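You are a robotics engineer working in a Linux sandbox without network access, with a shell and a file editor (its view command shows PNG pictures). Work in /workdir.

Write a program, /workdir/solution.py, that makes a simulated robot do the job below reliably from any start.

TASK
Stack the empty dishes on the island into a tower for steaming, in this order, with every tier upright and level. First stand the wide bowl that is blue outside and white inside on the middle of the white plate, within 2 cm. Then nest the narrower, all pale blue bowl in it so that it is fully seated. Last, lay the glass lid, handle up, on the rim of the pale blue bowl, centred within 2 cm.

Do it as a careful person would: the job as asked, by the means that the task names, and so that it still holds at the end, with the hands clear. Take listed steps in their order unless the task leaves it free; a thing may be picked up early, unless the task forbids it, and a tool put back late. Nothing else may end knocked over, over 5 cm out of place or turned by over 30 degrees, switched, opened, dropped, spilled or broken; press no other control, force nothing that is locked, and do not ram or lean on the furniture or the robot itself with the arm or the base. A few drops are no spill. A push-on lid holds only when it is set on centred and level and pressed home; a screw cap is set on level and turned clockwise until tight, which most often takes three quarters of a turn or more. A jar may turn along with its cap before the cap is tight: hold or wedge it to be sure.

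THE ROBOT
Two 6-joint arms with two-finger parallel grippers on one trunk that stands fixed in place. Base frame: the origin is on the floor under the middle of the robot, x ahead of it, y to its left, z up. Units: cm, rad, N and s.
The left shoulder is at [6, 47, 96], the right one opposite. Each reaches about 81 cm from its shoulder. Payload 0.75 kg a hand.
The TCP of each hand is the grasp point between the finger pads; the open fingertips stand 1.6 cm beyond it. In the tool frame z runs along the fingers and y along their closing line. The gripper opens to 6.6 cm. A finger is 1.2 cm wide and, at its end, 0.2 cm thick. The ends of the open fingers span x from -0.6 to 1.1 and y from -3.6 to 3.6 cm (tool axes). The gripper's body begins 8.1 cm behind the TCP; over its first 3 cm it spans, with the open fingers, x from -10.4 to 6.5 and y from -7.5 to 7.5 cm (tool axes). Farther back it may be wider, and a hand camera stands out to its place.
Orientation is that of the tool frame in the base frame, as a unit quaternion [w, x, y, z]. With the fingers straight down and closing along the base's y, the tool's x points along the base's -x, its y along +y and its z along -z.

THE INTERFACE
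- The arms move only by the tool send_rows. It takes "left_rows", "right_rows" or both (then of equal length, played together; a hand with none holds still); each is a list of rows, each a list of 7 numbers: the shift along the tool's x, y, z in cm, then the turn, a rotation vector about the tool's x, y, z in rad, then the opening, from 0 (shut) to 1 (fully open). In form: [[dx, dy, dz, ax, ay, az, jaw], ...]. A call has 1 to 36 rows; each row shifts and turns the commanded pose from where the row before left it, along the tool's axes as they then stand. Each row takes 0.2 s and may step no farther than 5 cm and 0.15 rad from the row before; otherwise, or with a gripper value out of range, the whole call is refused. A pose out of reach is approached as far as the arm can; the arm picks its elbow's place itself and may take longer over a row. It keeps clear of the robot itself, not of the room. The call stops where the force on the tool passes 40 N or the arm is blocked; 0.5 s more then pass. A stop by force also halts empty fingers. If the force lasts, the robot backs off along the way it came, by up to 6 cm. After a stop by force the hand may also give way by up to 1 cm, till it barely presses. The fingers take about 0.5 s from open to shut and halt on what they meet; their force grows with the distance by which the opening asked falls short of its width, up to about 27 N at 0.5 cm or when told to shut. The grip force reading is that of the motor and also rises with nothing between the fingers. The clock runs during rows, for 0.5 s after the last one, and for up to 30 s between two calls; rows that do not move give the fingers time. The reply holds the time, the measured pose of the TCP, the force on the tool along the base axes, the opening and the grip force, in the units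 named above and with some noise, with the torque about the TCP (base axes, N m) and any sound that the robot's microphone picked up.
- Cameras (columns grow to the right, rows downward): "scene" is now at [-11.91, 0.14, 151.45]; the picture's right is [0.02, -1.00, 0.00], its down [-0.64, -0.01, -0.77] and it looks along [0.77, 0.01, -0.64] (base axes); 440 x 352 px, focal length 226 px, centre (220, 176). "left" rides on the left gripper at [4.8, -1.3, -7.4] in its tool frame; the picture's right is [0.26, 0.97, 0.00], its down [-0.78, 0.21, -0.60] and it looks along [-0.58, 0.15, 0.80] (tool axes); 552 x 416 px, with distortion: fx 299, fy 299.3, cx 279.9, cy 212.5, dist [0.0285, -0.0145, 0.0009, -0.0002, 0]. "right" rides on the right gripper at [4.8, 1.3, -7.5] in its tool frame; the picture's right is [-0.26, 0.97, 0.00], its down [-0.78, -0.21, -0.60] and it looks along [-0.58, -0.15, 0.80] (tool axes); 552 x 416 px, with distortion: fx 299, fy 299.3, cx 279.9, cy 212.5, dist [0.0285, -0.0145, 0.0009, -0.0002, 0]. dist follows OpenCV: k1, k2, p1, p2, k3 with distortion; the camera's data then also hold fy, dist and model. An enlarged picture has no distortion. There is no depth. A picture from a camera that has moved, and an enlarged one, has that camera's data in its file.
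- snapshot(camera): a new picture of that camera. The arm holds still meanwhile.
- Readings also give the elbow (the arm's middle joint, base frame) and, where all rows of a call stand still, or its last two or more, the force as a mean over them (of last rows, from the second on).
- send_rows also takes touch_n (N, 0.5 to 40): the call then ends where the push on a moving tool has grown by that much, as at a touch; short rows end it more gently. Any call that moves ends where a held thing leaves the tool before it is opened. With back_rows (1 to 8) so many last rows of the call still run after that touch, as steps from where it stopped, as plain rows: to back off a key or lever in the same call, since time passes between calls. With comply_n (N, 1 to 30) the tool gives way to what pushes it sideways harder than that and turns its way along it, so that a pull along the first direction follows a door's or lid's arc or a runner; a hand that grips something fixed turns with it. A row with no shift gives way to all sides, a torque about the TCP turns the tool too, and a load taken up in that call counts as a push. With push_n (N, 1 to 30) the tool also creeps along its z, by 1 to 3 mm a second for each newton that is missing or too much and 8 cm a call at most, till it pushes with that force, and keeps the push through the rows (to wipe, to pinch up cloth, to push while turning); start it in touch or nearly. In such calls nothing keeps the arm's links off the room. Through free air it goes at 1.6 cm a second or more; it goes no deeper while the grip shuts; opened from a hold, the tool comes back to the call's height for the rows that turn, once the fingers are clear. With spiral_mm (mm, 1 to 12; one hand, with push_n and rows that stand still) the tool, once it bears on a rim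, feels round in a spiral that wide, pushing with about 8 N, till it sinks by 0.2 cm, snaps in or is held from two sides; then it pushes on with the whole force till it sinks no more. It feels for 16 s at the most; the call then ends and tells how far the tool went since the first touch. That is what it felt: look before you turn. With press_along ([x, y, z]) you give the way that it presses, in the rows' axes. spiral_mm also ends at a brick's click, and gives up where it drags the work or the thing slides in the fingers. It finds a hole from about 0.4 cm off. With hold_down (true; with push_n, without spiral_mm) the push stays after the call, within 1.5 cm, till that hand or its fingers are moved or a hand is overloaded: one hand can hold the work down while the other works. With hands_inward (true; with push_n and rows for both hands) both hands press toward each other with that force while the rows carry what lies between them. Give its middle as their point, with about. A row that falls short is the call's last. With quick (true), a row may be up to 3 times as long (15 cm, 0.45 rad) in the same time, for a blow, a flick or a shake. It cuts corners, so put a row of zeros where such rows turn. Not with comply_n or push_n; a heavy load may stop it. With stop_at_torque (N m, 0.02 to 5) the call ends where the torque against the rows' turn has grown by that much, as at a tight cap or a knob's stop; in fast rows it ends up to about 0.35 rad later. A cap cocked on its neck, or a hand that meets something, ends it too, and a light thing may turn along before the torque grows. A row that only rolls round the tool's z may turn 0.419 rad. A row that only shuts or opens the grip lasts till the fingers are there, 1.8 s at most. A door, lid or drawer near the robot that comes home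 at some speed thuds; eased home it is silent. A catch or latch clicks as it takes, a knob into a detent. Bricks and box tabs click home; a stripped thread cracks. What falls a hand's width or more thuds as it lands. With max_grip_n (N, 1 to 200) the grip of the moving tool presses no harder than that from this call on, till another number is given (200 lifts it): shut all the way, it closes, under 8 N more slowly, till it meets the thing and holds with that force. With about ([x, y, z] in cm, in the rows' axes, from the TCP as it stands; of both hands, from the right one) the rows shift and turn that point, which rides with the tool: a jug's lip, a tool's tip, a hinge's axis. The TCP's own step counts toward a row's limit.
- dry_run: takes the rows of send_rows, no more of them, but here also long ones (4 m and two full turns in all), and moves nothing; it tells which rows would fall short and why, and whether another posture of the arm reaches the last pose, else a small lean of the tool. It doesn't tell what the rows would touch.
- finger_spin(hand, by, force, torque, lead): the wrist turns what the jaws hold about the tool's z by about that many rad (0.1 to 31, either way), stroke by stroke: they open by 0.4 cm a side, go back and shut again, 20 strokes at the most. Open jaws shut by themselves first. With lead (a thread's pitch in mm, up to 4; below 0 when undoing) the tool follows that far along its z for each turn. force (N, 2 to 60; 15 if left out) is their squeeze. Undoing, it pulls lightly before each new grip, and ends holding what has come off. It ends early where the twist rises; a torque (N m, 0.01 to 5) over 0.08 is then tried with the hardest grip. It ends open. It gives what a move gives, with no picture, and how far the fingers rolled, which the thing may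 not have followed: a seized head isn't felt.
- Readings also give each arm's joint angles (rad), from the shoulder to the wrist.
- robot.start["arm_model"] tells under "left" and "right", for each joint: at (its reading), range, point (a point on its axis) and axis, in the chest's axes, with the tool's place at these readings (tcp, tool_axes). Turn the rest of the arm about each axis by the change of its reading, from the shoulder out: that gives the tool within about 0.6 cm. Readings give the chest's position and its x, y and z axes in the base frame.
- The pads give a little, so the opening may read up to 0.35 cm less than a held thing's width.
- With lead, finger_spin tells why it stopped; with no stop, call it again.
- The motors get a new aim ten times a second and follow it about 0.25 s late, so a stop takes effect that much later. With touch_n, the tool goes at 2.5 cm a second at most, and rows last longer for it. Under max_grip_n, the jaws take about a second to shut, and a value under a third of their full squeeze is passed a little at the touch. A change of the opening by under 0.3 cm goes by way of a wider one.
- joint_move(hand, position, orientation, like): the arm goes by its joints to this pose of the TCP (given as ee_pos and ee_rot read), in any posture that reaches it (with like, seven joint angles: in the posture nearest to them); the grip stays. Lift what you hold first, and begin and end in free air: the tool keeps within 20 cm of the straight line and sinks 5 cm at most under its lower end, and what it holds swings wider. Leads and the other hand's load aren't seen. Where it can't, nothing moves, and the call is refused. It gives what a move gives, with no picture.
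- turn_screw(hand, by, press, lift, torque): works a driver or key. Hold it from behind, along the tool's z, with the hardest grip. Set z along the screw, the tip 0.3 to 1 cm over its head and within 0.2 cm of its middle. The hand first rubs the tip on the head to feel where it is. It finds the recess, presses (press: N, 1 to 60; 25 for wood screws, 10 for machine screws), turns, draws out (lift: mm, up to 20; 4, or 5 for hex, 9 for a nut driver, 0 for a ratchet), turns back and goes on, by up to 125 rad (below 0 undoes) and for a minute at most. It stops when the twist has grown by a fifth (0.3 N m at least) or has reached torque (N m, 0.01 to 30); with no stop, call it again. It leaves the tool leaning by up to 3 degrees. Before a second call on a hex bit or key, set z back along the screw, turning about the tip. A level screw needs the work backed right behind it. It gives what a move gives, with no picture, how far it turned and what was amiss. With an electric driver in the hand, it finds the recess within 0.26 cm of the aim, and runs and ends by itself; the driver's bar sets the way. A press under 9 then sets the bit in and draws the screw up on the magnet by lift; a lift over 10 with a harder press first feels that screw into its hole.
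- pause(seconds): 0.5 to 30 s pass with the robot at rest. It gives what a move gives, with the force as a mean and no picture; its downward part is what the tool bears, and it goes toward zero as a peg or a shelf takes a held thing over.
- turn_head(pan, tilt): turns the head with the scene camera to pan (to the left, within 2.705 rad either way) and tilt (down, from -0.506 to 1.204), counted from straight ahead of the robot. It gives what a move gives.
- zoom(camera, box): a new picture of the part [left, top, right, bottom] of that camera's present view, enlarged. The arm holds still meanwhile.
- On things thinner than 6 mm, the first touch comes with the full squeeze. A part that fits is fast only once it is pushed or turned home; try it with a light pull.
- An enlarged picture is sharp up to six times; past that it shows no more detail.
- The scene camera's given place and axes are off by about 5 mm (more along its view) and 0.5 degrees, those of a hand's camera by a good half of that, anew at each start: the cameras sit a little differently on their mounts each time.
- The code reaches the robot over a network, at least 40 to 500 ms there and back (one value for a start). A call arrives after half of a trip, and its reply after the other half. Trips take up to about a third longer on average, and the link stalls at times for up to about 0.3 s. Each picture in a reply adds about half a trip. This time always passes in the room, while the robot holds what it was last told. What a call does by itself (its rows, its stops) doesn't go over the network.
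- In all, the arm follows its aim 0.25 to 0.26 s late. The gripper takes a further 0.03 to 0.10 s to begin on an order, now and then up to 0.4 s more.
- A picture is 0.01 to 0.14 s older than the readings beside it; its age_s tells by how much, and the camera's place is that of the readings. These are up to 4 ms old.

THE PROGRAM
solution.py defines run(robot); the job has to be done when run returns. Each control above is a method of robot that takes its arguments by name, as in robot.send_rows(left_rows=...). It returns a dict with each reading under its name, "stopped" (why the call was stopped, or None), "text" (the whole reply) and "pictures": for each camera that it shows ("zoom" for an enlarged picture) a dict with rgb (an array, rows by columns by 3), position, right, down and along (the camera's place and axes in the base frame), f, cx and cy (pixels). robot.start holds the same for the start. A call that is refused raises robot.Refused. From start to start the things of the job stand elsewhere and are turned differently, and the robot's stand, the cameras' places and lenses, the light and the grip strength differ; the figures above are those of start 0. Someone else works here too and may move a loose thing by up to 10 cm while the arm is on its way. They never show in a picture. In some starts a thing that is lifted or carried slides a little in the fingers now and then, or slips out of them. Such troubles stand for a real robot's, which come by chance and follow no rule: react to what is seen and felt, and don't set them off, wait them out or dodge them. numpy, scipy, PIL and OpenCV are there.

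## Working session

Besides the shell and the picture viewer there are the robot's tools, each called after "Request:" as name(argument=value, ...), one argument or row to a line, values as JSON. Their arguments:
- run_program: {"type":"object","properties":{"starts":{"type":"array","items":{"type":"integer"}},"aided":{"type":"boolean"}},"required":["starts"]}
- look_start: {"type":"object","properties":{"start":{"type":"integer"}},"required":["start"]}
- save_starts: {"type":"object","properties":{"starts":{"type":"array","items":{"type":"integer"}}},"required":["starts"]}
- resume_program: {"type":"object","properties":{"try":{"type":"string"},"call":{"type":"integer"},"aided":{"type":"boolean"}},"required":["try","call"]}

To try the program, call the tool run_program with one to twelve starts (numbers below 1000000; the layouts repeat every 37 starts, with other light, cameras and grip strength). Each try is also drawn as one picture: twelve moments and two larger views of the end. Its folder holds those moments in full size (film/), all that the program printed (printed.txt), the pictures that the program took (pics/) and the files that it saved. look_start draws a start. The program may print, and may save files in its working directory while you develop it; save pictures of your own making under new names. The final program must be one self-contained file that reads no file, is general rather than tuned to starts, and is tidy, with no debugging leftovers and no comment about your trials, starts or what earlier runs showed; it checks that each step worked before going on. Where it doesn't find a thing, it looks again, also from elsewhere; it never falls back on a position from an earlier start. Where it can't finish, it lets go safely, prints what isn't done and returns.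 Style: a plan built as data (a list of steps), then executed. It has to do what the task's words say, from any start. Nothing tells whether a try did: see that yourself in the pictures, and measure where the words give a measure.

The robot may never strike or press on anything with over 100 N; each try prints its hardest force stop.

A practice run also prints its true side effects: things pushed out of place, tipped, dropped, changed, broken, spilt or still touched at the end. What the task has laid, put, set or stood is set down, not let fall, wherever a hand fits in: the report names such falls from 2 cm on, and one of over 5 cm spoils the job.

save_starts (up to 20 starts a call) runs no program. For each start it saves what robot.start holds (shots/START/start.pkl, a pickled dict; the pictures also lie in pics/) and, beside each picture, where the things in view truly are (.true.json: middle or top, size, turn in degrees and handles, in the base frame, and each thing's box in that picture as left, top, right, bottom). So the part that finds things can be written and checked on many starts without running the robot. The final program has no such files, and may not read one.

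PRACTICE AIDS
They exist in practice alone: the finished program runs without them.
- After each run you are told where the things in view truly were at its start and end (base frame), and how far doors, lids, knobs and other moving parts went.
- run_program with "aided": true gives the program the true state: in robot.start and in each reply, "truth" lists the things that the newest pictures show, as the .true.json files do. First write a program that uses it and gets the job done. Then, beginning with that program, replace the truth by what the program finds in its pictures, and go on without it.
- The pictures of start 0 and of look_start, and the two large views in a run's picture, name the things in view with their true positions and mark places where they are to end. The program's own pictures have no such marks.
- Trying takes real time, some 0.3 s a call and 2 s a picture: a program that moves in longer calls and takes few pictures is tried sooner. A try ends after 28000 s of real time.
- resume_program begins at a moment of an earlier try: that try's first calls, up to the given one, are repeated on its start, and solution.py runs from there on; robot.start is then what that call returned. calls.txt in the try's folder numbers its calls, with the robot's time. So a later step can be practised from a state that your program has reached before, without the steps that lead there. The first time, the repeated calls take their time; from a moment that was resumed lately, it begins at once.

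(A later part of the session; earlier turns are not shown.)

Request:
run_program(
  starts=[26,63,100,101,102,103,104,105],
  aided=true,
)

```text
start 26: the program ran to its end; ended at 349 s after 277 calls; force stops 0; side effects: none; picture: runs/032_start26/film.png
truly, at the start (base frame, cm): cereal bowl middle [52.5, -18.2, 94.8], turned 65.0 degrees; side plate middle [65.0, 2.9, 92.4], turned -90.0 degrees; pale blue serving bowl middle [58.0, 22.9, 95.6], turned -90.0 degrees; spare bowl top [52.5, -18.2, 92.2], turned 65.0 degrees; saucepan lid middle [74.0, -17.1, 94.3], turned -90.0 degrees; skillet middle [58.3, -57.4, 100.5], turned 100.0 degrees; near burner grate middle [61.8, -57.1, 94.1], turned -90.0 degrees
truly, at the end (base frame, cm): cereal bowl middle [65.0, 3.2, 95.4], turned 135.0 degrees; side plate middle [65.0, 2.9, 92.4], turned -90.0 degrees; pale blue serving bowl middle [64.9, 3.3, 97.0], turned -45.0 degrees; spare bowl top [65.0, 3.2, 92.8], turned 135.0 degrees; saucepan lid middle [65.1, 3.3, 104.1], turned 29.0 degrees; skillet middle [58.3, -57.4, 100.5], turned 100.0 degrees; near burner grate middle [61.8, -57.1, 94.1], turned -90.0 degrees
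truly, parts that move: vent key slides from 0 (shut) to 2 (open) mm: -0 at the start, -0 to -0 on the way, -0 at the end; island spoon drawer slides from 0 (shut) to 360 (open) mm: 0 at the start, 0 to 0 on the way, 0 at the end; downdraft vent slides from 0 (shut) to 200 (open) mm: -0 at the start, -0 to -0 on the way, -0 at the end; island utensil drawer slides from 0 (shut) to 360 (open) mm: 0 at the start, 0 to 0 on the way, 0 at the end

start 63: the program ran to its end; ended at 339 s after 252 calls; force stops 0; side effects: none; picture: runs/032_start63/film.png
truly, at the start (base frame, cm): cereal bowl middle [52.5, -18.2, 94.8], turned 65.0 degrees; side plate middle [65.0, 2.9, 92.4], turned -90.0 degrees; pale blue serving bowl middle [58.0, 22.9, 95.6], turned -90.0 degrees; spare bowl top [52.5, -18.2, 92.2], turned 65.0 degrees; saucepan lid middle [74.0, -17.1, 94.3], turned -90.0 degrees; vent key middle [48.1, -30.2, 92.0], slid to -0.0 (shut 0.0, open 0.2)
truly, at the end (base frame, cm): cereal bowl middle [65.3, 2.9, 95.4], turned 122.0 degrees; side plate middle [65.0, 2.9, 92.4], turned -90.0 degrees; pale blue serving bowl middle [65.2, 3.0, 97.0], turned -19.0 degrees; spare bowl top [65.3, 2.9, 92.8], turned 122.0 degrees; saucepan lid middle [65.2, 3.0, 104.1], turned 29.0 degrees; skillet middle [58.3, -57.4, 100.5], turned 101.0 degrees; near burner grate middle [61.8, -57.1, 94.1], turned -90.0 degrees
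truly, parts that move: vent key slides from 0 (shut) to 2 (open) mm: -0 at the start, -0 to -0 on the way, -0 at the end; island spoon drawer slides from 0 (shut) to 360 (open) mm: 0 at the start, 0 to 0 on the way, 0 at the end; downdraft vent slides from 0 (shut) to 200 (open) mm: -0 at the start, -0 to -0 on the way, -0 at the end; island utensil drawer slides from 0 (shut) to 360 (open) mm: 0 at the start, 0 to 0 on the way, 0 at the end

start 100: the program ran to its end; ended at 629 s after 529 calls; force stops 6, the hardest at 40 N; side effects: none; picture: runs/032_start100/film.png
truly, at the start (base frame, cm): cereal bowl middle [52.5, -18.2, 94.8], turned 65.0 degrees; side plate middle [65.0, 2.9, 92.4], turned -90.0 degrees; pale blue serving bowl middle [58.0, 22.9, 95.6], turned -90.0 degrees; spare bowl top [52.5, -18.2, 92.2], turned 65.0 degrees; saucepan lid middle [74.0, -17.1, 94.3], turned -90.0 degrees; skillet middle [58.3, -57.4, 100.5], turned 100.0 degrees; near burner grate middle [61.8, -57.1, 94.1], turned -90.0 degrees
truly, at the end (base frame, cm): cereal bowl middle [65.2, 2.9, 95.4], turned 110.0 degrees; side plate middle [64.9, 3.3, 92.4], turned -90.0 degrees; pale blue serving bowl middle [65.3, 2.9, 97.0], turned -31.0 degrees; spare bowl top [65.2, 2.9, 92.8], turned 110.0 degrees; saucepan lid middle [64.8, 2.7, 104.1], turned 40.0 degrees; skillet middle [58.3, -57.4, 100.5], turned 100.0 degrees; near burner grate middle [61.8, -57.1, 94.1], turned -90.0 degrees
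truly, parts that move: vent key slides from 0 (shut) to 2 (open) mm: -0 at the start, -0 to -0 on the way, -0 at the end; island spoon drawer slides from 0 (shut) to 360 (open) mm: 0 at the start, 0 to 0 on the way, 0 at the end; downdraft vent slides from 0 (shut) to 200 (open) mm: -0 at the start, -0 to -0 on the way, -0 at the end; island utensil drawer slides from 0 (shut) to 360 (open) mm: 0 at the start, 0 to 0 on the way, 0 at the end

start 101: the program ran to its end; ended at 190 s after 167 calls; force stops 0; side effects: none; picture: runs/032_start101/film.png
truly, at the start (base frame, cm): cereal bowl middle [41.2, -34.3, 94.8], turned 92.0 degrees; side plate middle [54.9, -11.2, 92.4], turned 171.0 degrees; pale blue serving bowl middle [43.0, 8.5, 95.6], turned -90.0 degrees; spare bowl top [41.2, -34.3, 92.2], turned 92.0 degrees; saucepan lid middle [64.1, -37.4, 94.3], turned 70.0 degrees; vent key middle [33.1, -55.2, 92.0], slid to -0.0 (shut 0.0, open 0.2); island spoon drawer middle [45.4, -24.0, 75.5], slid to 0.0 (shut 0.0, open 36.0)
truly, at the end (base frame, cm): cereal bowl middle [54.5, -10.5, 95.4], turned 46.0 degrees; side plate middle [54.9, -11.2, 92.4], turned 171.0 degrees; pale blue serving bowl middle [54.5, -10.3, 97.0], turned -93.0 degrees; saucepan lid middle [54.4, -10.1, 104.1], turned 100.0 degrees; near burner grate middle [46.8, -82.1, 94.1], turned -90.0 degrees; skillet middle [43.3, -82.4, 100.5], turned 100.0 degrees
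truly, parts that move: vent key slides from 0 (shut) to 2 (open) mm: -0 at the start, -0 to -0 on the way, -0 at the end; island spoon drawer slides from 0 (shut) to 360 (open) mm: 0 at the start, 0 to 0 on the way, 0 at the end; downdraft vent slides from 0 (shut) to 200 (open) mm: -0 at the start, -0 to -0 on the way, -0 at the end; island utensil drawer slides from 0 (shut) to 360 (open) mm: 0 at the start, 0 to 0 on the way, 0 at the end

start 102: the program ran to its end; ended at 180 s after 147 calls; force stops 0; side effects: none; picture: runs/032_start102/film.png
truly, at the start (base frame, cm): cereal bowl middle [35.1, -34.3, 94.8], turned 101.0 degrees; side plate middle [46.6, -5.0, 92.4], turned -90.0 degrees; pale blue serving bowl middle [39.6, 15.0, 95.6], turned -90.0 degrees; spare bowl top [35.1, -34.3, 92.2], turned 101.0 degrees; saucepan lid middle [59.2, -31.9, 94.3], turned 15.0 degrees; vent key middle [33.1, -55.2, 92.0], slid to -0.0 (shut 0.0, open 0.2); island spoon drawer middle [45.3, -24.0, 75.5], slid to 0.0 (shut 0.0, open 36.0)
truly, at the end (base frame, cm): cereal bowl middle [47.1, -4.3, 95.4], turned 14.0 degrees; side plate middle [46.6, -5.0, 92.4], turned -90.0 degrees; pale blue serving bowl middle [47.1, -4.3, 97.0], turned -13.0 degrees; saucepan lid middle [47.2, -4.3, 104.1], turned 136.0 degrees; near burner grate middle [46.8, -82.1, 94.1], turned -90.0 degrees; skillet middle [43.3, -82.4, 100.5], turned 100.0 degrees; wooden spoon middle [68.6, 52.0, 92.2], turned -5.0 degrees
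truly, parts that move: vent key slides from 0 (shut) to 2 (open) mm: -0 at the start, -0 to -0 on the way, -0 at the end; island spoon drawer slides from 0 (shut) to 360 (open) mm: 0 at the start, 0 to 0 on the way, 0 at the end; downdraft vent slides from 0 (shut) to 200 (open) mm: -0 at the start, -0 to -0 on the way, -0 at the end; island utensil drawer slides from 0 (shut) to 360 (open) mm: 0 at the start, 0 to 0 on the way, 0 at the end

start 103: the program ran to its end; ended at 230 s after 203 calls; force stops 0; side effects: none; picture: runs/032_start103/film.png
truly, at the start (base frame, cm): cereal bowl middle [38.0, -14.2, 94.8], turned 14.0 degrees; side plate middle [56.5, 6.6, 92.4], turned 2.0 degrees; pale blue serving bowl middle [38.0, 25.0, 95.6], turned -90.0 degrees; spare bowl top [38.0, -14.2, 92.2], turned 14.0 degrees; saucepan lid middle [59.2, -20.8, 94.3], turned 78.0 degrees; vent key middle [33.1, -45.2, 92.0], slid to -0.0 (shut 0.0, open 0.2)
truly, at the end (base frame, cm): cereal bowl middle [56.5, 6.2, 95.4], turned 23.0 degrees; side plate middle [56.5, 6.6, 92.4], turned 2.0 degrees; pale blue serving bowl middle [56.6, 6.2, 97.0], turned -9.0 degrees; spare bowl top [56.5, 6.2, 92.8], turned 23.0 degrees; saucepan lid middle [56.8, 6.4, 104.1], turned -73.0 degrees; near burner grate middle [46.8, -72.1, 94.1], turned -90.0 degrees; skillet middle [43.3, -72.4, 100.5], turned 100.0 degrees; wooden spoon middle [67.0, 62.0, 92.2], turned -5.0 degrees
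truly, parts that move: vent key slides from 0 (shut) to 2 (open) mm: -0 at the start, -0 to -0 on the way, -0 at the end; island spoon drawer slides from 0 (shut) to 360 (open) mm: 0 at the start, 0 to 0 on the way, 0 at the end; island utensil drawer slides from 0 (shut) to 360 (open) mm: 0 at the start, 0 to 0 on the way, 0 at the end; downdraft vent slides from 0 (shut) to 200 (open) mm: -0 at the start, -0 to -0 on the way, -0 at the end

start 104: the program ran to its end; ended at 275 s after 221 calls; force stops 0; side effects: none; picture: runs/032_start104/film.png
truly, at the start (base frame, cm): cereal bowl middle [35.9, -8.8, 94.8], turned -98.0 degrees; side plate middle [57.7, 13.5, 92.4], turned 178.0 degrees; pale blue serving bowl middle [48.0, 31.4, 95.6], turned -90.0 degrees; spare bowl top [35.9, -8.8, 92.2], turned -98.0 degrees; saucepan lid middle [64.6, -9.9, 94.3], turned -90.0 degrees; skillet middle [48.3, -57.4, 100.5], turned 100.0 degrees; vent key middle [38.1, -30.2, 92.0], slid to -0.0 (shut 0.0, open 0.2); near burner grate middle [51.8, -57.1, 94.1], turned -90.0 degrees
truly, at the end (base frame, cm): cereal bowl middle [57.6, 13.2, 95.4], turned -110.0 degrees; side plate middle [57.7, 13.5, 92.4], turned 178.0 degrees; pale blue serving bowl middle [57.7, 13.1, 97.0], turned -12.0 degrees; spare bowl top [57.6, 13.2, 92.8], turned -110.0 degrees; saucepan lid middle [57.7, 13.1, 104.1], turned 59.0 degrees; skillet middle [48.3, -57.4, 100.5], turned 100.0 degrees; near burner grate middle [51.8, -57.1, 94.1], turned -90.0 degrees
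truly, parts that move: vent key slides from 0 (shut) to 2 (open) mm: -0 at the start, -0 to -0 on the way, -0 at the end; island spoon drawer slides from 0 (shut) to 360 (open) mm: 0 at the start, 0 to 0 on the way, 0 at the end; downdraft vent slides from 0 (shut) to 200 (open) mm: -0 at the start, -0 to -0 on the way, -0 at the end; island utensil drawer slides from 0 (shut) to 360 (open) mm: 0 at the start, 0 to 0 on the way, 0 at the end

start 105: the program ran to its end; ended at 186 s after 170 calls; force stops 0; side effects: none; picture: runs/032_start105/film.png
truly, at the start (base frame, cm): cereal bowl middle [36.8, -19.0, 94.8], turned 55.0 degrees; side plate middle [50.0, 5.2, 92.4], turned -90.0 degrees; pale blue serving bowl middle [43.0, 25.2, 95.6], turned -90.0 degrees; spare bowl top [36.8, -19.0, 92.2], turned 55.0 degrees; saucepan lid middle [59.0, -14.8, 94.3], turned -90.0 degrees; vent key middle [33.1, -35.2, 92.0], slid to -0.0 (shut 0.0, open 0.2)
truly, at the end (base frame, cm): cereal bowl middle [50.1, 5.2, 95.4], turned -3.0 degrees; side plate middle [50.0, 5.2, 92.4], turned -90.0 degrees; pale blue serving bowl middle [50.2, 5.2, 97.0], turned -4.0 degrees; spare bowl top [50.1, 5.2, 92.8], turned -3.0 degrees; saucepan lid middle [49.4, 5.4, 104.1], turned -111.0 degrees; skillet middle [43.3, -62.4, 100.5], turned 100.0 degrees; near burner grate middle [46.8, -62.1, 94.1], turned -90.0 degrees
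truly, parts that move: vent key slides from 0 (shut) to 2 (open) mm: -0 at the start, -0 to -0 on the way, -0 at the end; island spoon drawer slides from 0 (shut) to 360 (open) mm: 0 at the start, 0 to 0 on the way, 0 at the end; downdraft vent slides from 0 (shut) to 200 (open) mm: -0 at the start, -0 to -0 on the way, -0 at the end; island utensil drawer slides from 0 (shut) to 360 (open) mm: 0 at the start, 0 to 0 on the way, 0 at the end
```

```bash
cd /workdir/dev; python3 q.py '032*'
```

```text
== 032_start100 529 calls off [0.5, 0.1, 0.5] z [92.0, 92.85, 101.2] t0,0,0,0 grips 12 slides 2 {'let_go_pale': 3, 'try_hold_pale': 1, 'try_hold_sauc': 1, 'bring_sauc': 1}
    29 moved:wide
    138 pale l lean-55 b0.98>0.57/L45>52 set [-0.6, -0.2, 0.4] t12
    211 pale blue bowl: it has been moved | P0.81/192 P0.57/156 side[65. 2.9 91.4]t0 cere[64.6 4.6 92. ]t0 pale[64.3 4.5 93.35]t11 sauc[ 74. -17.1 91.4]t0
    238 pale blue bowl: it has been moved | P0.73/211 P0.55/157 side[65. 2.9 91.4]t0 cere[64.6 4.5 92. ]t0 pale[65.3 3.5 93.75]t24 sauc[ 74. -17.1 91.4]t0
    267 pale blue bowl: the fingers have no proper hold of it | P0.87/253 P0.88/217 side[65. 2.9 91.4]t0 cere[64.5 3.4 92.2]t3 pale[65.2 3.1 93.95]t38 sauc[ 74. -17.1 91.4]t0
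    254 pale l lean-15 b0.88>1.08/L50>40 set [-1.93, 1.2, -0.58] t36
== 032_start101 167 calls off [0.8, 0.2, 0.2] z [92.0, 92.85, 101.2] t0,0,0,0 grips 4 slides 2 
    27 moved:wide
    41 cere r lean5 b0.84>0.87/L40>43 set [-0.4, 0.3, 0.3] t5
    85 pale r lean35 b0.81>1.00/L47>43 set [0.5, 0.1, 0.2] t5
== 032_start102 147 calls off [0.9, 0.0, 0.1] z [92.0, 92.85, 101.2] t0,0,0,0 grips 3 slides 3 
== 032_start103 203 calls off [0.4, 0.1, 0.3] z [92.0, 92.85, 101.2] t0,0,0,0 grips 4 slides 1 
== 032_start104 221 calls off [0.3, 0.1, 0.0] z [92.0, 92.85, 101.2] t0,0,0,0 grips 5 slides 0 
    27 moved:wide
== 032_start105 170 calls off [0.1, 0.1, 0.8] z [92.0, 92.85, 101.2] t0,0,0,0 grips 3 slides 2 
    22 moved:wide
== 032_start26 277 calls off [0.3, 0.1, 0.2] z [92.0, 92.85, 101.2] t0,0,0,0 grips 6 slides 3 
    29 moved:wide
    137 pale l lean-55 b0.93>0.48/L45>53 set [-0.3, 0.2, 0.2] t7
== 032_start63 252 calls off [0.3, 0.1, 0.0] z [92.0, 92.85, 101.2] t0,0,0,0 grips 5 slides 1 
    107 pale l lean-55 b0.97>0.55/L45>52 set [-0.6, 0.3, 0.3] t11
```

```bash
cd /workdir; ls; ls dev; wc -l dev/p*.py solution.py
```

```text
dev
dev_018
pics
runs
shots
solution.py
start0
a4.py
a5.py
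base.py
bench.py
bench2.py
brief.py
build.sh
cal.py
e1.py
e2.py
e3.py
e4.py
ed.py
p1_geom.py
p2_dishes.py
p3_arm.py
p3_arm_old.py
p3_arm_stairs.py
p4_plan.py
p5_fit.py
p6_search.py
p7_task.py
q.py
reach.py
sheet.py
show.py
t_aside.py
t_col.py
t_far.py
t_fit.py
t_fit2.py
t_mom.py
t_plan.py
t_plan2.py
v1.py
v10.py
v2.py
v3.py
v4.py
v5.py
v6.py
v7.py
v8.py
v9.py
vlib.py
x10.py
x10b.py
x11.py
x12.py
x13.py
x14.py
x15.py
x16.py
x16v.py
x17.py
x18.py
x5_aided.py
x6_task.py
x7.py
x8.py
x9.py
xspy.py
xstart.py
   110 dev/p1_geom.py
    63 dev/p2_dishes.py
   212 dev/p3_arm.py
   224 dev/p3_arm_old.py
   233 dev/p3_arm_stairs.py
   120 dev/p4_plan.py
   211 dev/p5_fit.py
    78 dev/p6_search.py
   417 dev/p7_task.py
  1289 solution.py
  2957 total
```

```bash
cd /workdir/dev; cat p3_arm.py
```

```text
# ---------------------------------------------------------------------------- the arms

FULL_OPENING = 6.6
CRUISE_Z = COUNTER_Z + 18.0    # an empty hand travels above this height
EASY_REACH = 55.5              # with the wrist farther from the shoulder, friction may read as a stopping force
EASY_LEVER = 50.0              # with a longer lever the shoulder may fail to lift a dish
SAG = np.radians([0, 1.0, 0, 0, 0, 0])     # how far the joints give under a dish's weight

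# Standard deviations of the six joint zeros and the shoulder's place, and of a dish's place and tilt seen from the hand.
FIRST_DOUBT = np.r_[np.radians([1.0, 0.5, 0.5, 2.0, 1.2, 2.5]), 0.7, 0.7, 0.5]
DRIFT = np.r_[np.radians([0.1, 0.2, 0.2, 0.3, 0.3, 0.3]), 0.3, 0.3, 0.2]
SIGHT_NOISE = np.array([0.15, 0.15, 0.15, 0.014, 0.014])


def play(q):
    """How far each joint trails its command; the shoulder trails more the farther out the arm is."""
    outreach = (np.cos(q[1]) + np.cos(q[1] + q[2])) / 2
    return np.radians([0.15, 0.65 + 0.65 * outreach ** 2, 0.45, 0.24, 0.3, 0.2])


def hand_balls(opening):
    """The gripper as balls (x, y, z, radius) in the tool frame."""
    balls = [(0, 0, -12.5, 3.8), (0, 0, -16, 3.8), (0, 0, -20, 4.0), (-7.8, 0, -10.8, 3.2), (-4.5, 0, -12.5, 2.2),
             (5.3, 0, -8.2, 2.0)]
    for side in (-1, 1):
        balls += [(0, side * 2.2, -10, 3.0), (0, side * 5.6, -9.8, 2.4)]
        balls += [(0.2, side * (opening / 2 + 0.75 * r), z, r)
                  for z, r in ((1.0, 0.6), (0.0, 0.7), (-1.3, 1.0), (-3.0, 1.4), (-5.0, 1.9), (-7.0, 2.2))]
    return np.array(balls, float)


class Arm:
    """One arm: its kinematics, and moves that make up for the play and the zero errors of its joints."""

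    def __init__(self, robot, side):
        self.robot, self.side = robot, side
        self.reading = robot.start
        model = robot.start["arm_model"][side]
        shoulder, elbow, wrist = (np.array(model["point"][i]) for i in (1, 3, 5))
        self.shoulder = shoulder + robot.start["chest position"]
        self.upper, self.fore = np.linalg.norm(elbow - shoulder), np.linalg.norm(wrist - elbow)
        self.hand = np.linalg.norm(model["tcp"] - wrist)

        tcp = Pose(np.array(robot.start[side + "_ee_pos"], float),
                   Rotation.from_quat(np.roll(robot.start[side + "_ee_rot"], -1)).as_matrix())
        self.camera = tcp.inverse() @ camera_pose(robot.start["pictures"][side])
        self.zero = self.joints(tcp) - self.motor_angles
        self.bias = np.zeros(6)
        self.doubt = np.diag(FIRST_DOUBT ** 2)
        self.lead = np.zeros(6)
        self.opening = FULL_OPENING
        self.home = self.forward(np.array([0.15 * np.sign(shoulder[1]), 1.75, -1.35, 0.0, 1.6, 0.0]))

    @property
    def motor_angles(self):
        mirror = -np.sign(self.shoulder[1])
        return np.delete(self.reading[self.side + "_joint angles"], 2) * [mirror, -1, -1, mirror, 1, mirror]

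    @property
    def angles(self):
        return self.motor_angles + self.zero + self.bias

    @property
    def pose(self):
        return self.forward(self.angles)

    @property
    def width(self):
        return self.reading[self.side + "_width"]

    def wrist(self, pose):
        """Place of the wrist for a TCP pose, from the shoulder."""
        return pose.p - self.hand * pose.R[..., 2] - self.shoulder

    def forward(self, q):
        """TCP pose for joints (azimuth, upper arm's elevation, elbow bend, roll, pitch, roll)."""
        fore = heading(q[..., 0], q[..., 1] + q[..., 2])
        R = axes_from(heading(q[..., 0] + np.pi / 2), fore) @ Rotation.from_euler("ZYZ", q[..., 3:]).as_matrix()
        elbow = self.shoulder + self.upper * heading(q[..., 0], q[..., 1])
        return Pose(elbow + self.fore * fore + self.hand * R[..., 2], R)

    def joints(self, pose):
        """The elbow-up joints for a TCP pose; one out of reach gives a straight arm."""
        w = self.wrist(pose)
        azimuth = azimuth_of(w)
        cos_bend = ((w ** 2).sum(-1) - self.upper ** 2 - self.fore ** 2) / (2 * self.upper * self.fore)
        bend = -np.arccos(np.clip(cos_bend, -1, 1))
        rise = (np.arctan2(w[..., 2], gap(w, 0))
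                - np.arctan2(self.fore * np.sin(bend), self.upper + self.fore * np.cos(bend)))
        W = np.swapaxes(axes_from(heading(azimuth + np.pi / 2), heading(azimuth, rise + bend)), -1, -2) @ pose.R
        return np.stack([azimuth, rise, bend, np.arctan2(W[..., 1, 2], W[..., 0, 2]),
                         np.arccos(np.clip(W[..., 2, 2], -1, 1)), np.arctan2(W[..., 2, 1], -W[..., 2, 0])], -1)

    def strain(self, pose, least_bend=0.2):
        """How awkward a TCP pose is; infinite where the arm cannot take it."""
        _, rise, bend, roll, pitch, spin = np.moveaxis(np.abs(self.joints(pose)), -1, 0)
        fits = ((bend > least_bend) & (bend < 2.6) & (rise < 2.6)
                & (roll < 2.2) & (pitch > 0.15) & (pitch < 2.1) & (spin < 2.8))
        cost = (8 * np.maximum(0.9 - bend, 0) ** 2 + 6 * np.maximum(0.78 - bend, 0)
                + 2 * np.maximum(0.45 - pitch, 0) + 0.1 * roll + 0.05 * spin)
        return np.where(fits, cost, np.inf)

    def lever(self, pose, load):
        """Mean lever about the shoulder of the arm at a TCP pose with a dish at a point."""
        elbow = self.upper * np.cos(self.joints(pose)[..., 1])
        return (elbow + gap(self.wrist(pose), 0) + gap((pose.p + load) / 2, self.shoulder)) / 3

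    def balls(self, pose, opening):
        """Middles and radii of the balls that make up the gripper and the forearm."""
        hand = hand_balls(opening)
        q = self.joints(pose)
        fore = heading(q[..., 0], q[..., 1] + q[..., 2])[..., None, :]
        forearm = (self.shoulder + self.wrist(pose))[..., None, :] - np.arange(4.0, self.fore, 4.0)[:, None] * fore
        return (np.concatenate([pose.points(hand[:, :3]), forearm], -2),
                np.concatenate([hand[:, 3], np.full(forearm.shape[-2], 3.6)]))

    def lowest(self, pose):
        """Height of the gripper's lowest point."""
        hand = hand_balls(FULL_OPENING)
        return (pose.points(hand[:, :3])[..., 2] - hand[:, 3]).min(-1)

    def raised(self, pose, by):
        """A TCP pose shifted upward by a vector, and drawn in so that a nearly straight arm stretches no more."""
        reach = np.maximum(np.linalg.norm(self.wrist(pose), axis=-1) + 0.1, EASY_REACH)
        wrist = self.wrist(pose) + by
        excess = gap(wrist, 0) - np.sqrt(np.maximum(reach ** 2 - wrist[..., 2] ** 2, 0))
        return pose.shifted(by - np.maximum(excess, 0)[..., None] * unit(flat(wrist)))

    def view(self):
        picture = self.robot.zoom(camera=self.side, box=[0, 0, *self.robot.start["pictures"][self.side]["rgb"].shape[1::-1]])
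        return View(picture["pictures"]["zoom"], self.pose @ self.camera)

    def calibrate(self, seen, known, height):
        """Corrects the joints' zeros and the shoulder's place, so that a dish `seen` from the hand is where it is `known`."""
        in_tool = self.pose.inverse() @ seen

        def miss(change):
            dish = self.forward(self.angles + change[:6]).shifted(change[6:]) @ in_tool
            return np.r_[dish.above(height) - known.above(height), (dish.R - known.R)[:2, 2]]

        slopes = np.transpose([miss(1e-4 * d) - miss(np.zeros(9)) for d in np.eye(9)]) / 1e-4
        doubt = self.doubt + np.diag(DRIFT ** 2)
        gain = doubt @ slopes.T @ np.linalg.inv(slopes @ doubt @ slopes.T + np.diag(SIGHT_NOISE ** 2))
        change = -gain @ miss(np.zeros(9))
        self.bias, self.shoulder = self.bias + change[:6], self.shoulder + change[6:]
        self.doubt = doubt - gain @ slopes @ doubt

    def send(self, rows):
        """Plays rows of shift and turn; False if the robot stopped them."""
        rows = [[*map(float, row), self.opening / FULL_OPENING] for row in rows]
        for first in range(0, len(rows), 36):
            self.reading = self.robot.send_rows(**{self.side + "_rows": rows[first:first + 36]})
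            if self.reading["stopped"]:
                self.lead = -SAG * (self.opening == 0)
                return False
        return True

    def follow(self, path, pressing):
        """Runs through joint positions, each joint commanded ahead by its play in the way it goes."""
        aims = [path[0] + self.lead]
        for last, q in zip(path, path[1:]):
            self.lead = np.clip(self.lead + 10 * (q - last), -play(q), play(q))
            aims.append(q + self.lead)
        poses = self.forward(np.array(aims) - self.bias)
        rows = []
        for i in range(1, len(aims)):
            step = poses[i - 1].inverse() @ poses[i]
            count = int(max(np.linalg.norm(step.p) / 4.5, np.linalg.norm(turn_vector(step.R)) / 0.14)) + 1
            rows += [np.r_[step.p, turn_vector(step.R)] / count] * count
        if not self.send(rows):
            return False
        if pressing:
            self.lead = aims[-1] - self.angles
        return True

    def path(self, start, goal, step, straight):
        """Joint positions between two TCP poses, about `step` apart."""
        length = max(np.linalg.norm(goal.p - start.p), 30 * np.linalg.norm(turn_vector(goal.R @ start.R.T)))
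        shares = np.linspace(0, 1, int(length / 12) + 2 if straight else 2)
        knots = self.joints(start.toward(goal, shares))
        count = int(max(length, 20 * np.abs(np.diff(knots, axis=0)).sum(0).max()) / step) + 1
        return np.stack([np.interp(np.linspace(0, 1, count + 1), shares, joint) for joint in knots.T], 1)

    def move(self, goal, step=1.5, straight=True, pressing=False):
        """Moves the TCP to a pose, taking up the move again after a stop. False if it does not get there."""
        return any(self.follow(self.path(self.pose, goal, step, straight), pressing) for _ in range(6))

    def reach(self, goal, step=1.5, within=0.2):
        """Moves straight to a pose and corrects what is missing."""
        for _ in range(4):
            if not self.move(goal, step) or np.linalg.norm(self.pose.p - goal.p) < within:
                break
        return np.linalg.norm(self.pose.p - goal.p) < 1.5

    def travel(self, goal):
        """Takes the empty hand to a pose, up and over all that stands on the counter."""
        for extra in (1.0, 4.0, 8.0, 12.0):
            out, over = (self.raised(pose, max(CRUISE_Z + extra - self.lowest(pose), 0) * UP)
                         for pose in (self.pose, goal))
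            if self.lowest(self.forward(self.path(out, over, 3.5, False))).min() > CRUISE_Z:
                break
        return ((self.lowest(self.pose) > CRUISE_Z + extra - 1 or self.move(out, 2.0))
                and self.move(over, 3.5, straight=False) and self.reach(goal, 2.0, within=1.0))

    def rest(self):
        self.send(np.zeros((3, 6)))

    def open_to(self, opening):
        self.opening = opening
        self.rest()
```

```bash
cd /workdir/dev; cat p4_plan.py
```

```text
# ---------------------------------------------------------------------------- choosing grips and ways

YAWS = np.radians(np.arange(-180, 180, 10.0))
STANDOFF = 5.5                 # how far above its grip the hand waits
HEADROOM = 2.8                 # how high a carried dish passes over others


def grip_pose(dish, lean, flip):
    """TCP pose in the dish's frame: on the wall below the rim or on the knob, leaning about the closing line."""
    radius, height = dish.pinch
    fingers = np.cos(lean) * heading(0.0, -dish.flare - np.pi / 2) + np.sin(lean) * np.array([0.0, 1.0, 0.0])
    beyond = dish.bite / np.cos(lean) - 1.6 if dish.bite else 0.0
    return Pose([radius, 0.0, height] + beyond * fingers, axes_from(flip * heading(0.0, -dish.flare), fingers))


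def way_out(dish, pose):
    """Direction along the gripped wall in which the fingers leave a dish at a pose."""
    return pose.R @ heading(0.0, np.pi / 2 - dish.flare)


def clearance(middles, radii, others):
    """Least distance of balls from the counter and from the dishes that stand in `others`."""
    room = middles[..., 2] - COUNTER_Z
    for dish, pose in others.items():
        for radius, height in dish.bulk:
            beside, above = gap(middles, pose.p) - radius, middles[..., 2] - pose.p[2] - height
            room = np.minimum(room, np.hypot(np.maximum(beside, 0), np.maximum(above, 0)))
    return (room - radii).min(-1)


def body_clearance(arm, pose, opening, others):
    """Clearance of the gripper and the forearm, but for the fingers' ends."""
    middles, radii = arm.balls(pose, opening)
    return clearance(middles[..., radii > 1.2, :], radii[radii > 1.2], others)


def station_cost(arm, dish, grip, poses, opening, others, eye, sight, least_bend=0.4, least_room=0.25):
    """Cost of holding a dish by a grip at each of some poses; `sight` weighs how much the arm hides it from the eye."""
    tcp = poses @ grip
    room = body_clearance(arm, tcp, opening, others)
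    rim = poses.p + circle(*dish.bulk[0], 36)
    cost = (0.7 * arm.strain(tcp, least_bend) + 0.3 * arm.strain(arm.raised(tcp, 10 * UP)) + 0.3 * np.maximum(3.0 - room, 0)
            + 0.5 * np.maximum(arm.lever(tcp, poses.p) - EASY_LEVER + 1.5, 0)
            + sight * hidden(rim, eye, *arm.balls(tcp, opening)).mean(-1))
    return np.where(room > least_room, cost, np.inf)


def carry_height(dish, start, end, others):
    """Height of the foot at which a dish passes over all that stands along its way."""
    way = np.linspace(start, end, 30)
    tops = [pose.p[2] + height for other, pose in others.items() for radius, height in other.bulk
            if gap(way, pose.p).min() < radius + dish.radius + 3.5]
    return max(tops + [start[2], end[2]]) + HEADROOM


@dataclass
class Carry:
    """A way to take a dish from one pose to another with one arm."""
    cost: float
    arm: Arm
    grip: Pose
    start: Pose
    end: Pose
    height: float

    def passable(self, others):
        a, b = (self.arm.raised(pose @ self.grip, (self.height - pose.p[2]) * UP) for pose in (self.start, self.end))
        way = a.toward(b, np.linspace(0, 1, 16))
        return (np.isfinite(self.arm.strain(way)).all() and np.abs(np.diff(self.arm.joints(way), axis=0)).max() < 0.5
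                and body_clearance(self.arm, way, 2.0, others).min() > 2.0)


def plan_carry(arms, dish, start, end, others, eye):
    """The easiest Carry between two poses of a dish, whatever their yaw, or None."""
    height = carry_height(dish, start.p, end.p, others)
    lowest = max(start.p[2], end.p[2]) + HEADROOM
    most, sag, flips = (70, 0.5, (1,)) if dish is LID else (60, 2.0, (1, -1))
    options = []
    for arm in arms:
        for lean in np.radians(np.arange(-most, most + 1, 5)):
            for flip in flips:
                grip = grip_pose(dish, lean, flip)
                taking = station_cost(arm, dish, grip, start.spun(YAWS), dish.wide_open, others, eye, 1.0)
                putting = station_cost(arm, dish, grip, end.spun(YAWS), dish.loose, others, eye, 2.0)
                total = taking[:, None] + putting + 0.15 * np.abs(wrapped(YAWS[:, None] - YAWS)) + sag * lean ** 2
                i, j = np.unravel_index(total.argmin(), total.shape)
                options += [Carry(total[i, j] + 0.05 * (height + extra - lowest), arm, grip, start.spun(YAWS[i]),
                                  end.spun(YAWS[j]), height + extra) for extra in (0.0, 3.0) if np.isfinite(total[i, j])]
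    return next((carry for carry in sorted(options, key=lambda c: c.cost) if carry.passable(others)), None)


def look_pose(arm, middle, R, distance):
    """TCP pose with the axes R that puts a point, at a distance from the hand's camera, into the free part of its picture."""
    return Pose(middle - R @ (arm.camera.p + distance * arm.camera.R @ unit(np.array([0.0, -0.2, 1.0]))), R)


def outward_axes(arm, point):
    """Tool axes with the fingers down and a little away from the shoulder, toward a point."""
    azimuth = azimuth_of(point - arm.shoulder)
    return axes_from(heading(azimuth + np.pi / 2), heading(azimuth, 0.45 - np.pi / 2))


def plan_looks(arm, dish, tcp, where):
    """TCP poses from which the hand's camera sees the whole dish, those most like the pose `tcp` first."""
    middle, rim = where[dish].above(dish.height / 2), where[dish].points(circle(*dish.bulk[0], 24))
    options = []
    for share in np.linspace(0, 1, 6):
        R = tcp.toward(Pose(tcp.p, outward_axes(arm, middle)), share).R
        for distance in (23.0, 27.0, 32.0, 38.0):
            pose = look_pose(arm, middle, R, distance)
            eye = (pose @ arm.camera).p
            steepness = unit(eye - middle)[2]
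            covered = sum(walled_off(rim, eye, other.shells, where[other]).mean() for other in where if other is not dish)
            cost = (arm.strain(pose, 0.5) + share + 0.04 * distance + 3 * covered
                    + 6 * max(0.42 - steepness, 0) + 2 * max(steepness - 0.8, 0))
            if np.isfinite(cost) and clearance(*arm.balls(pose, FULL_OPENING), where) > 3.5:
                options.append((cost, pose))
    return [pose for _, pose in sorted(options, key=lambda option: option[0])]
```

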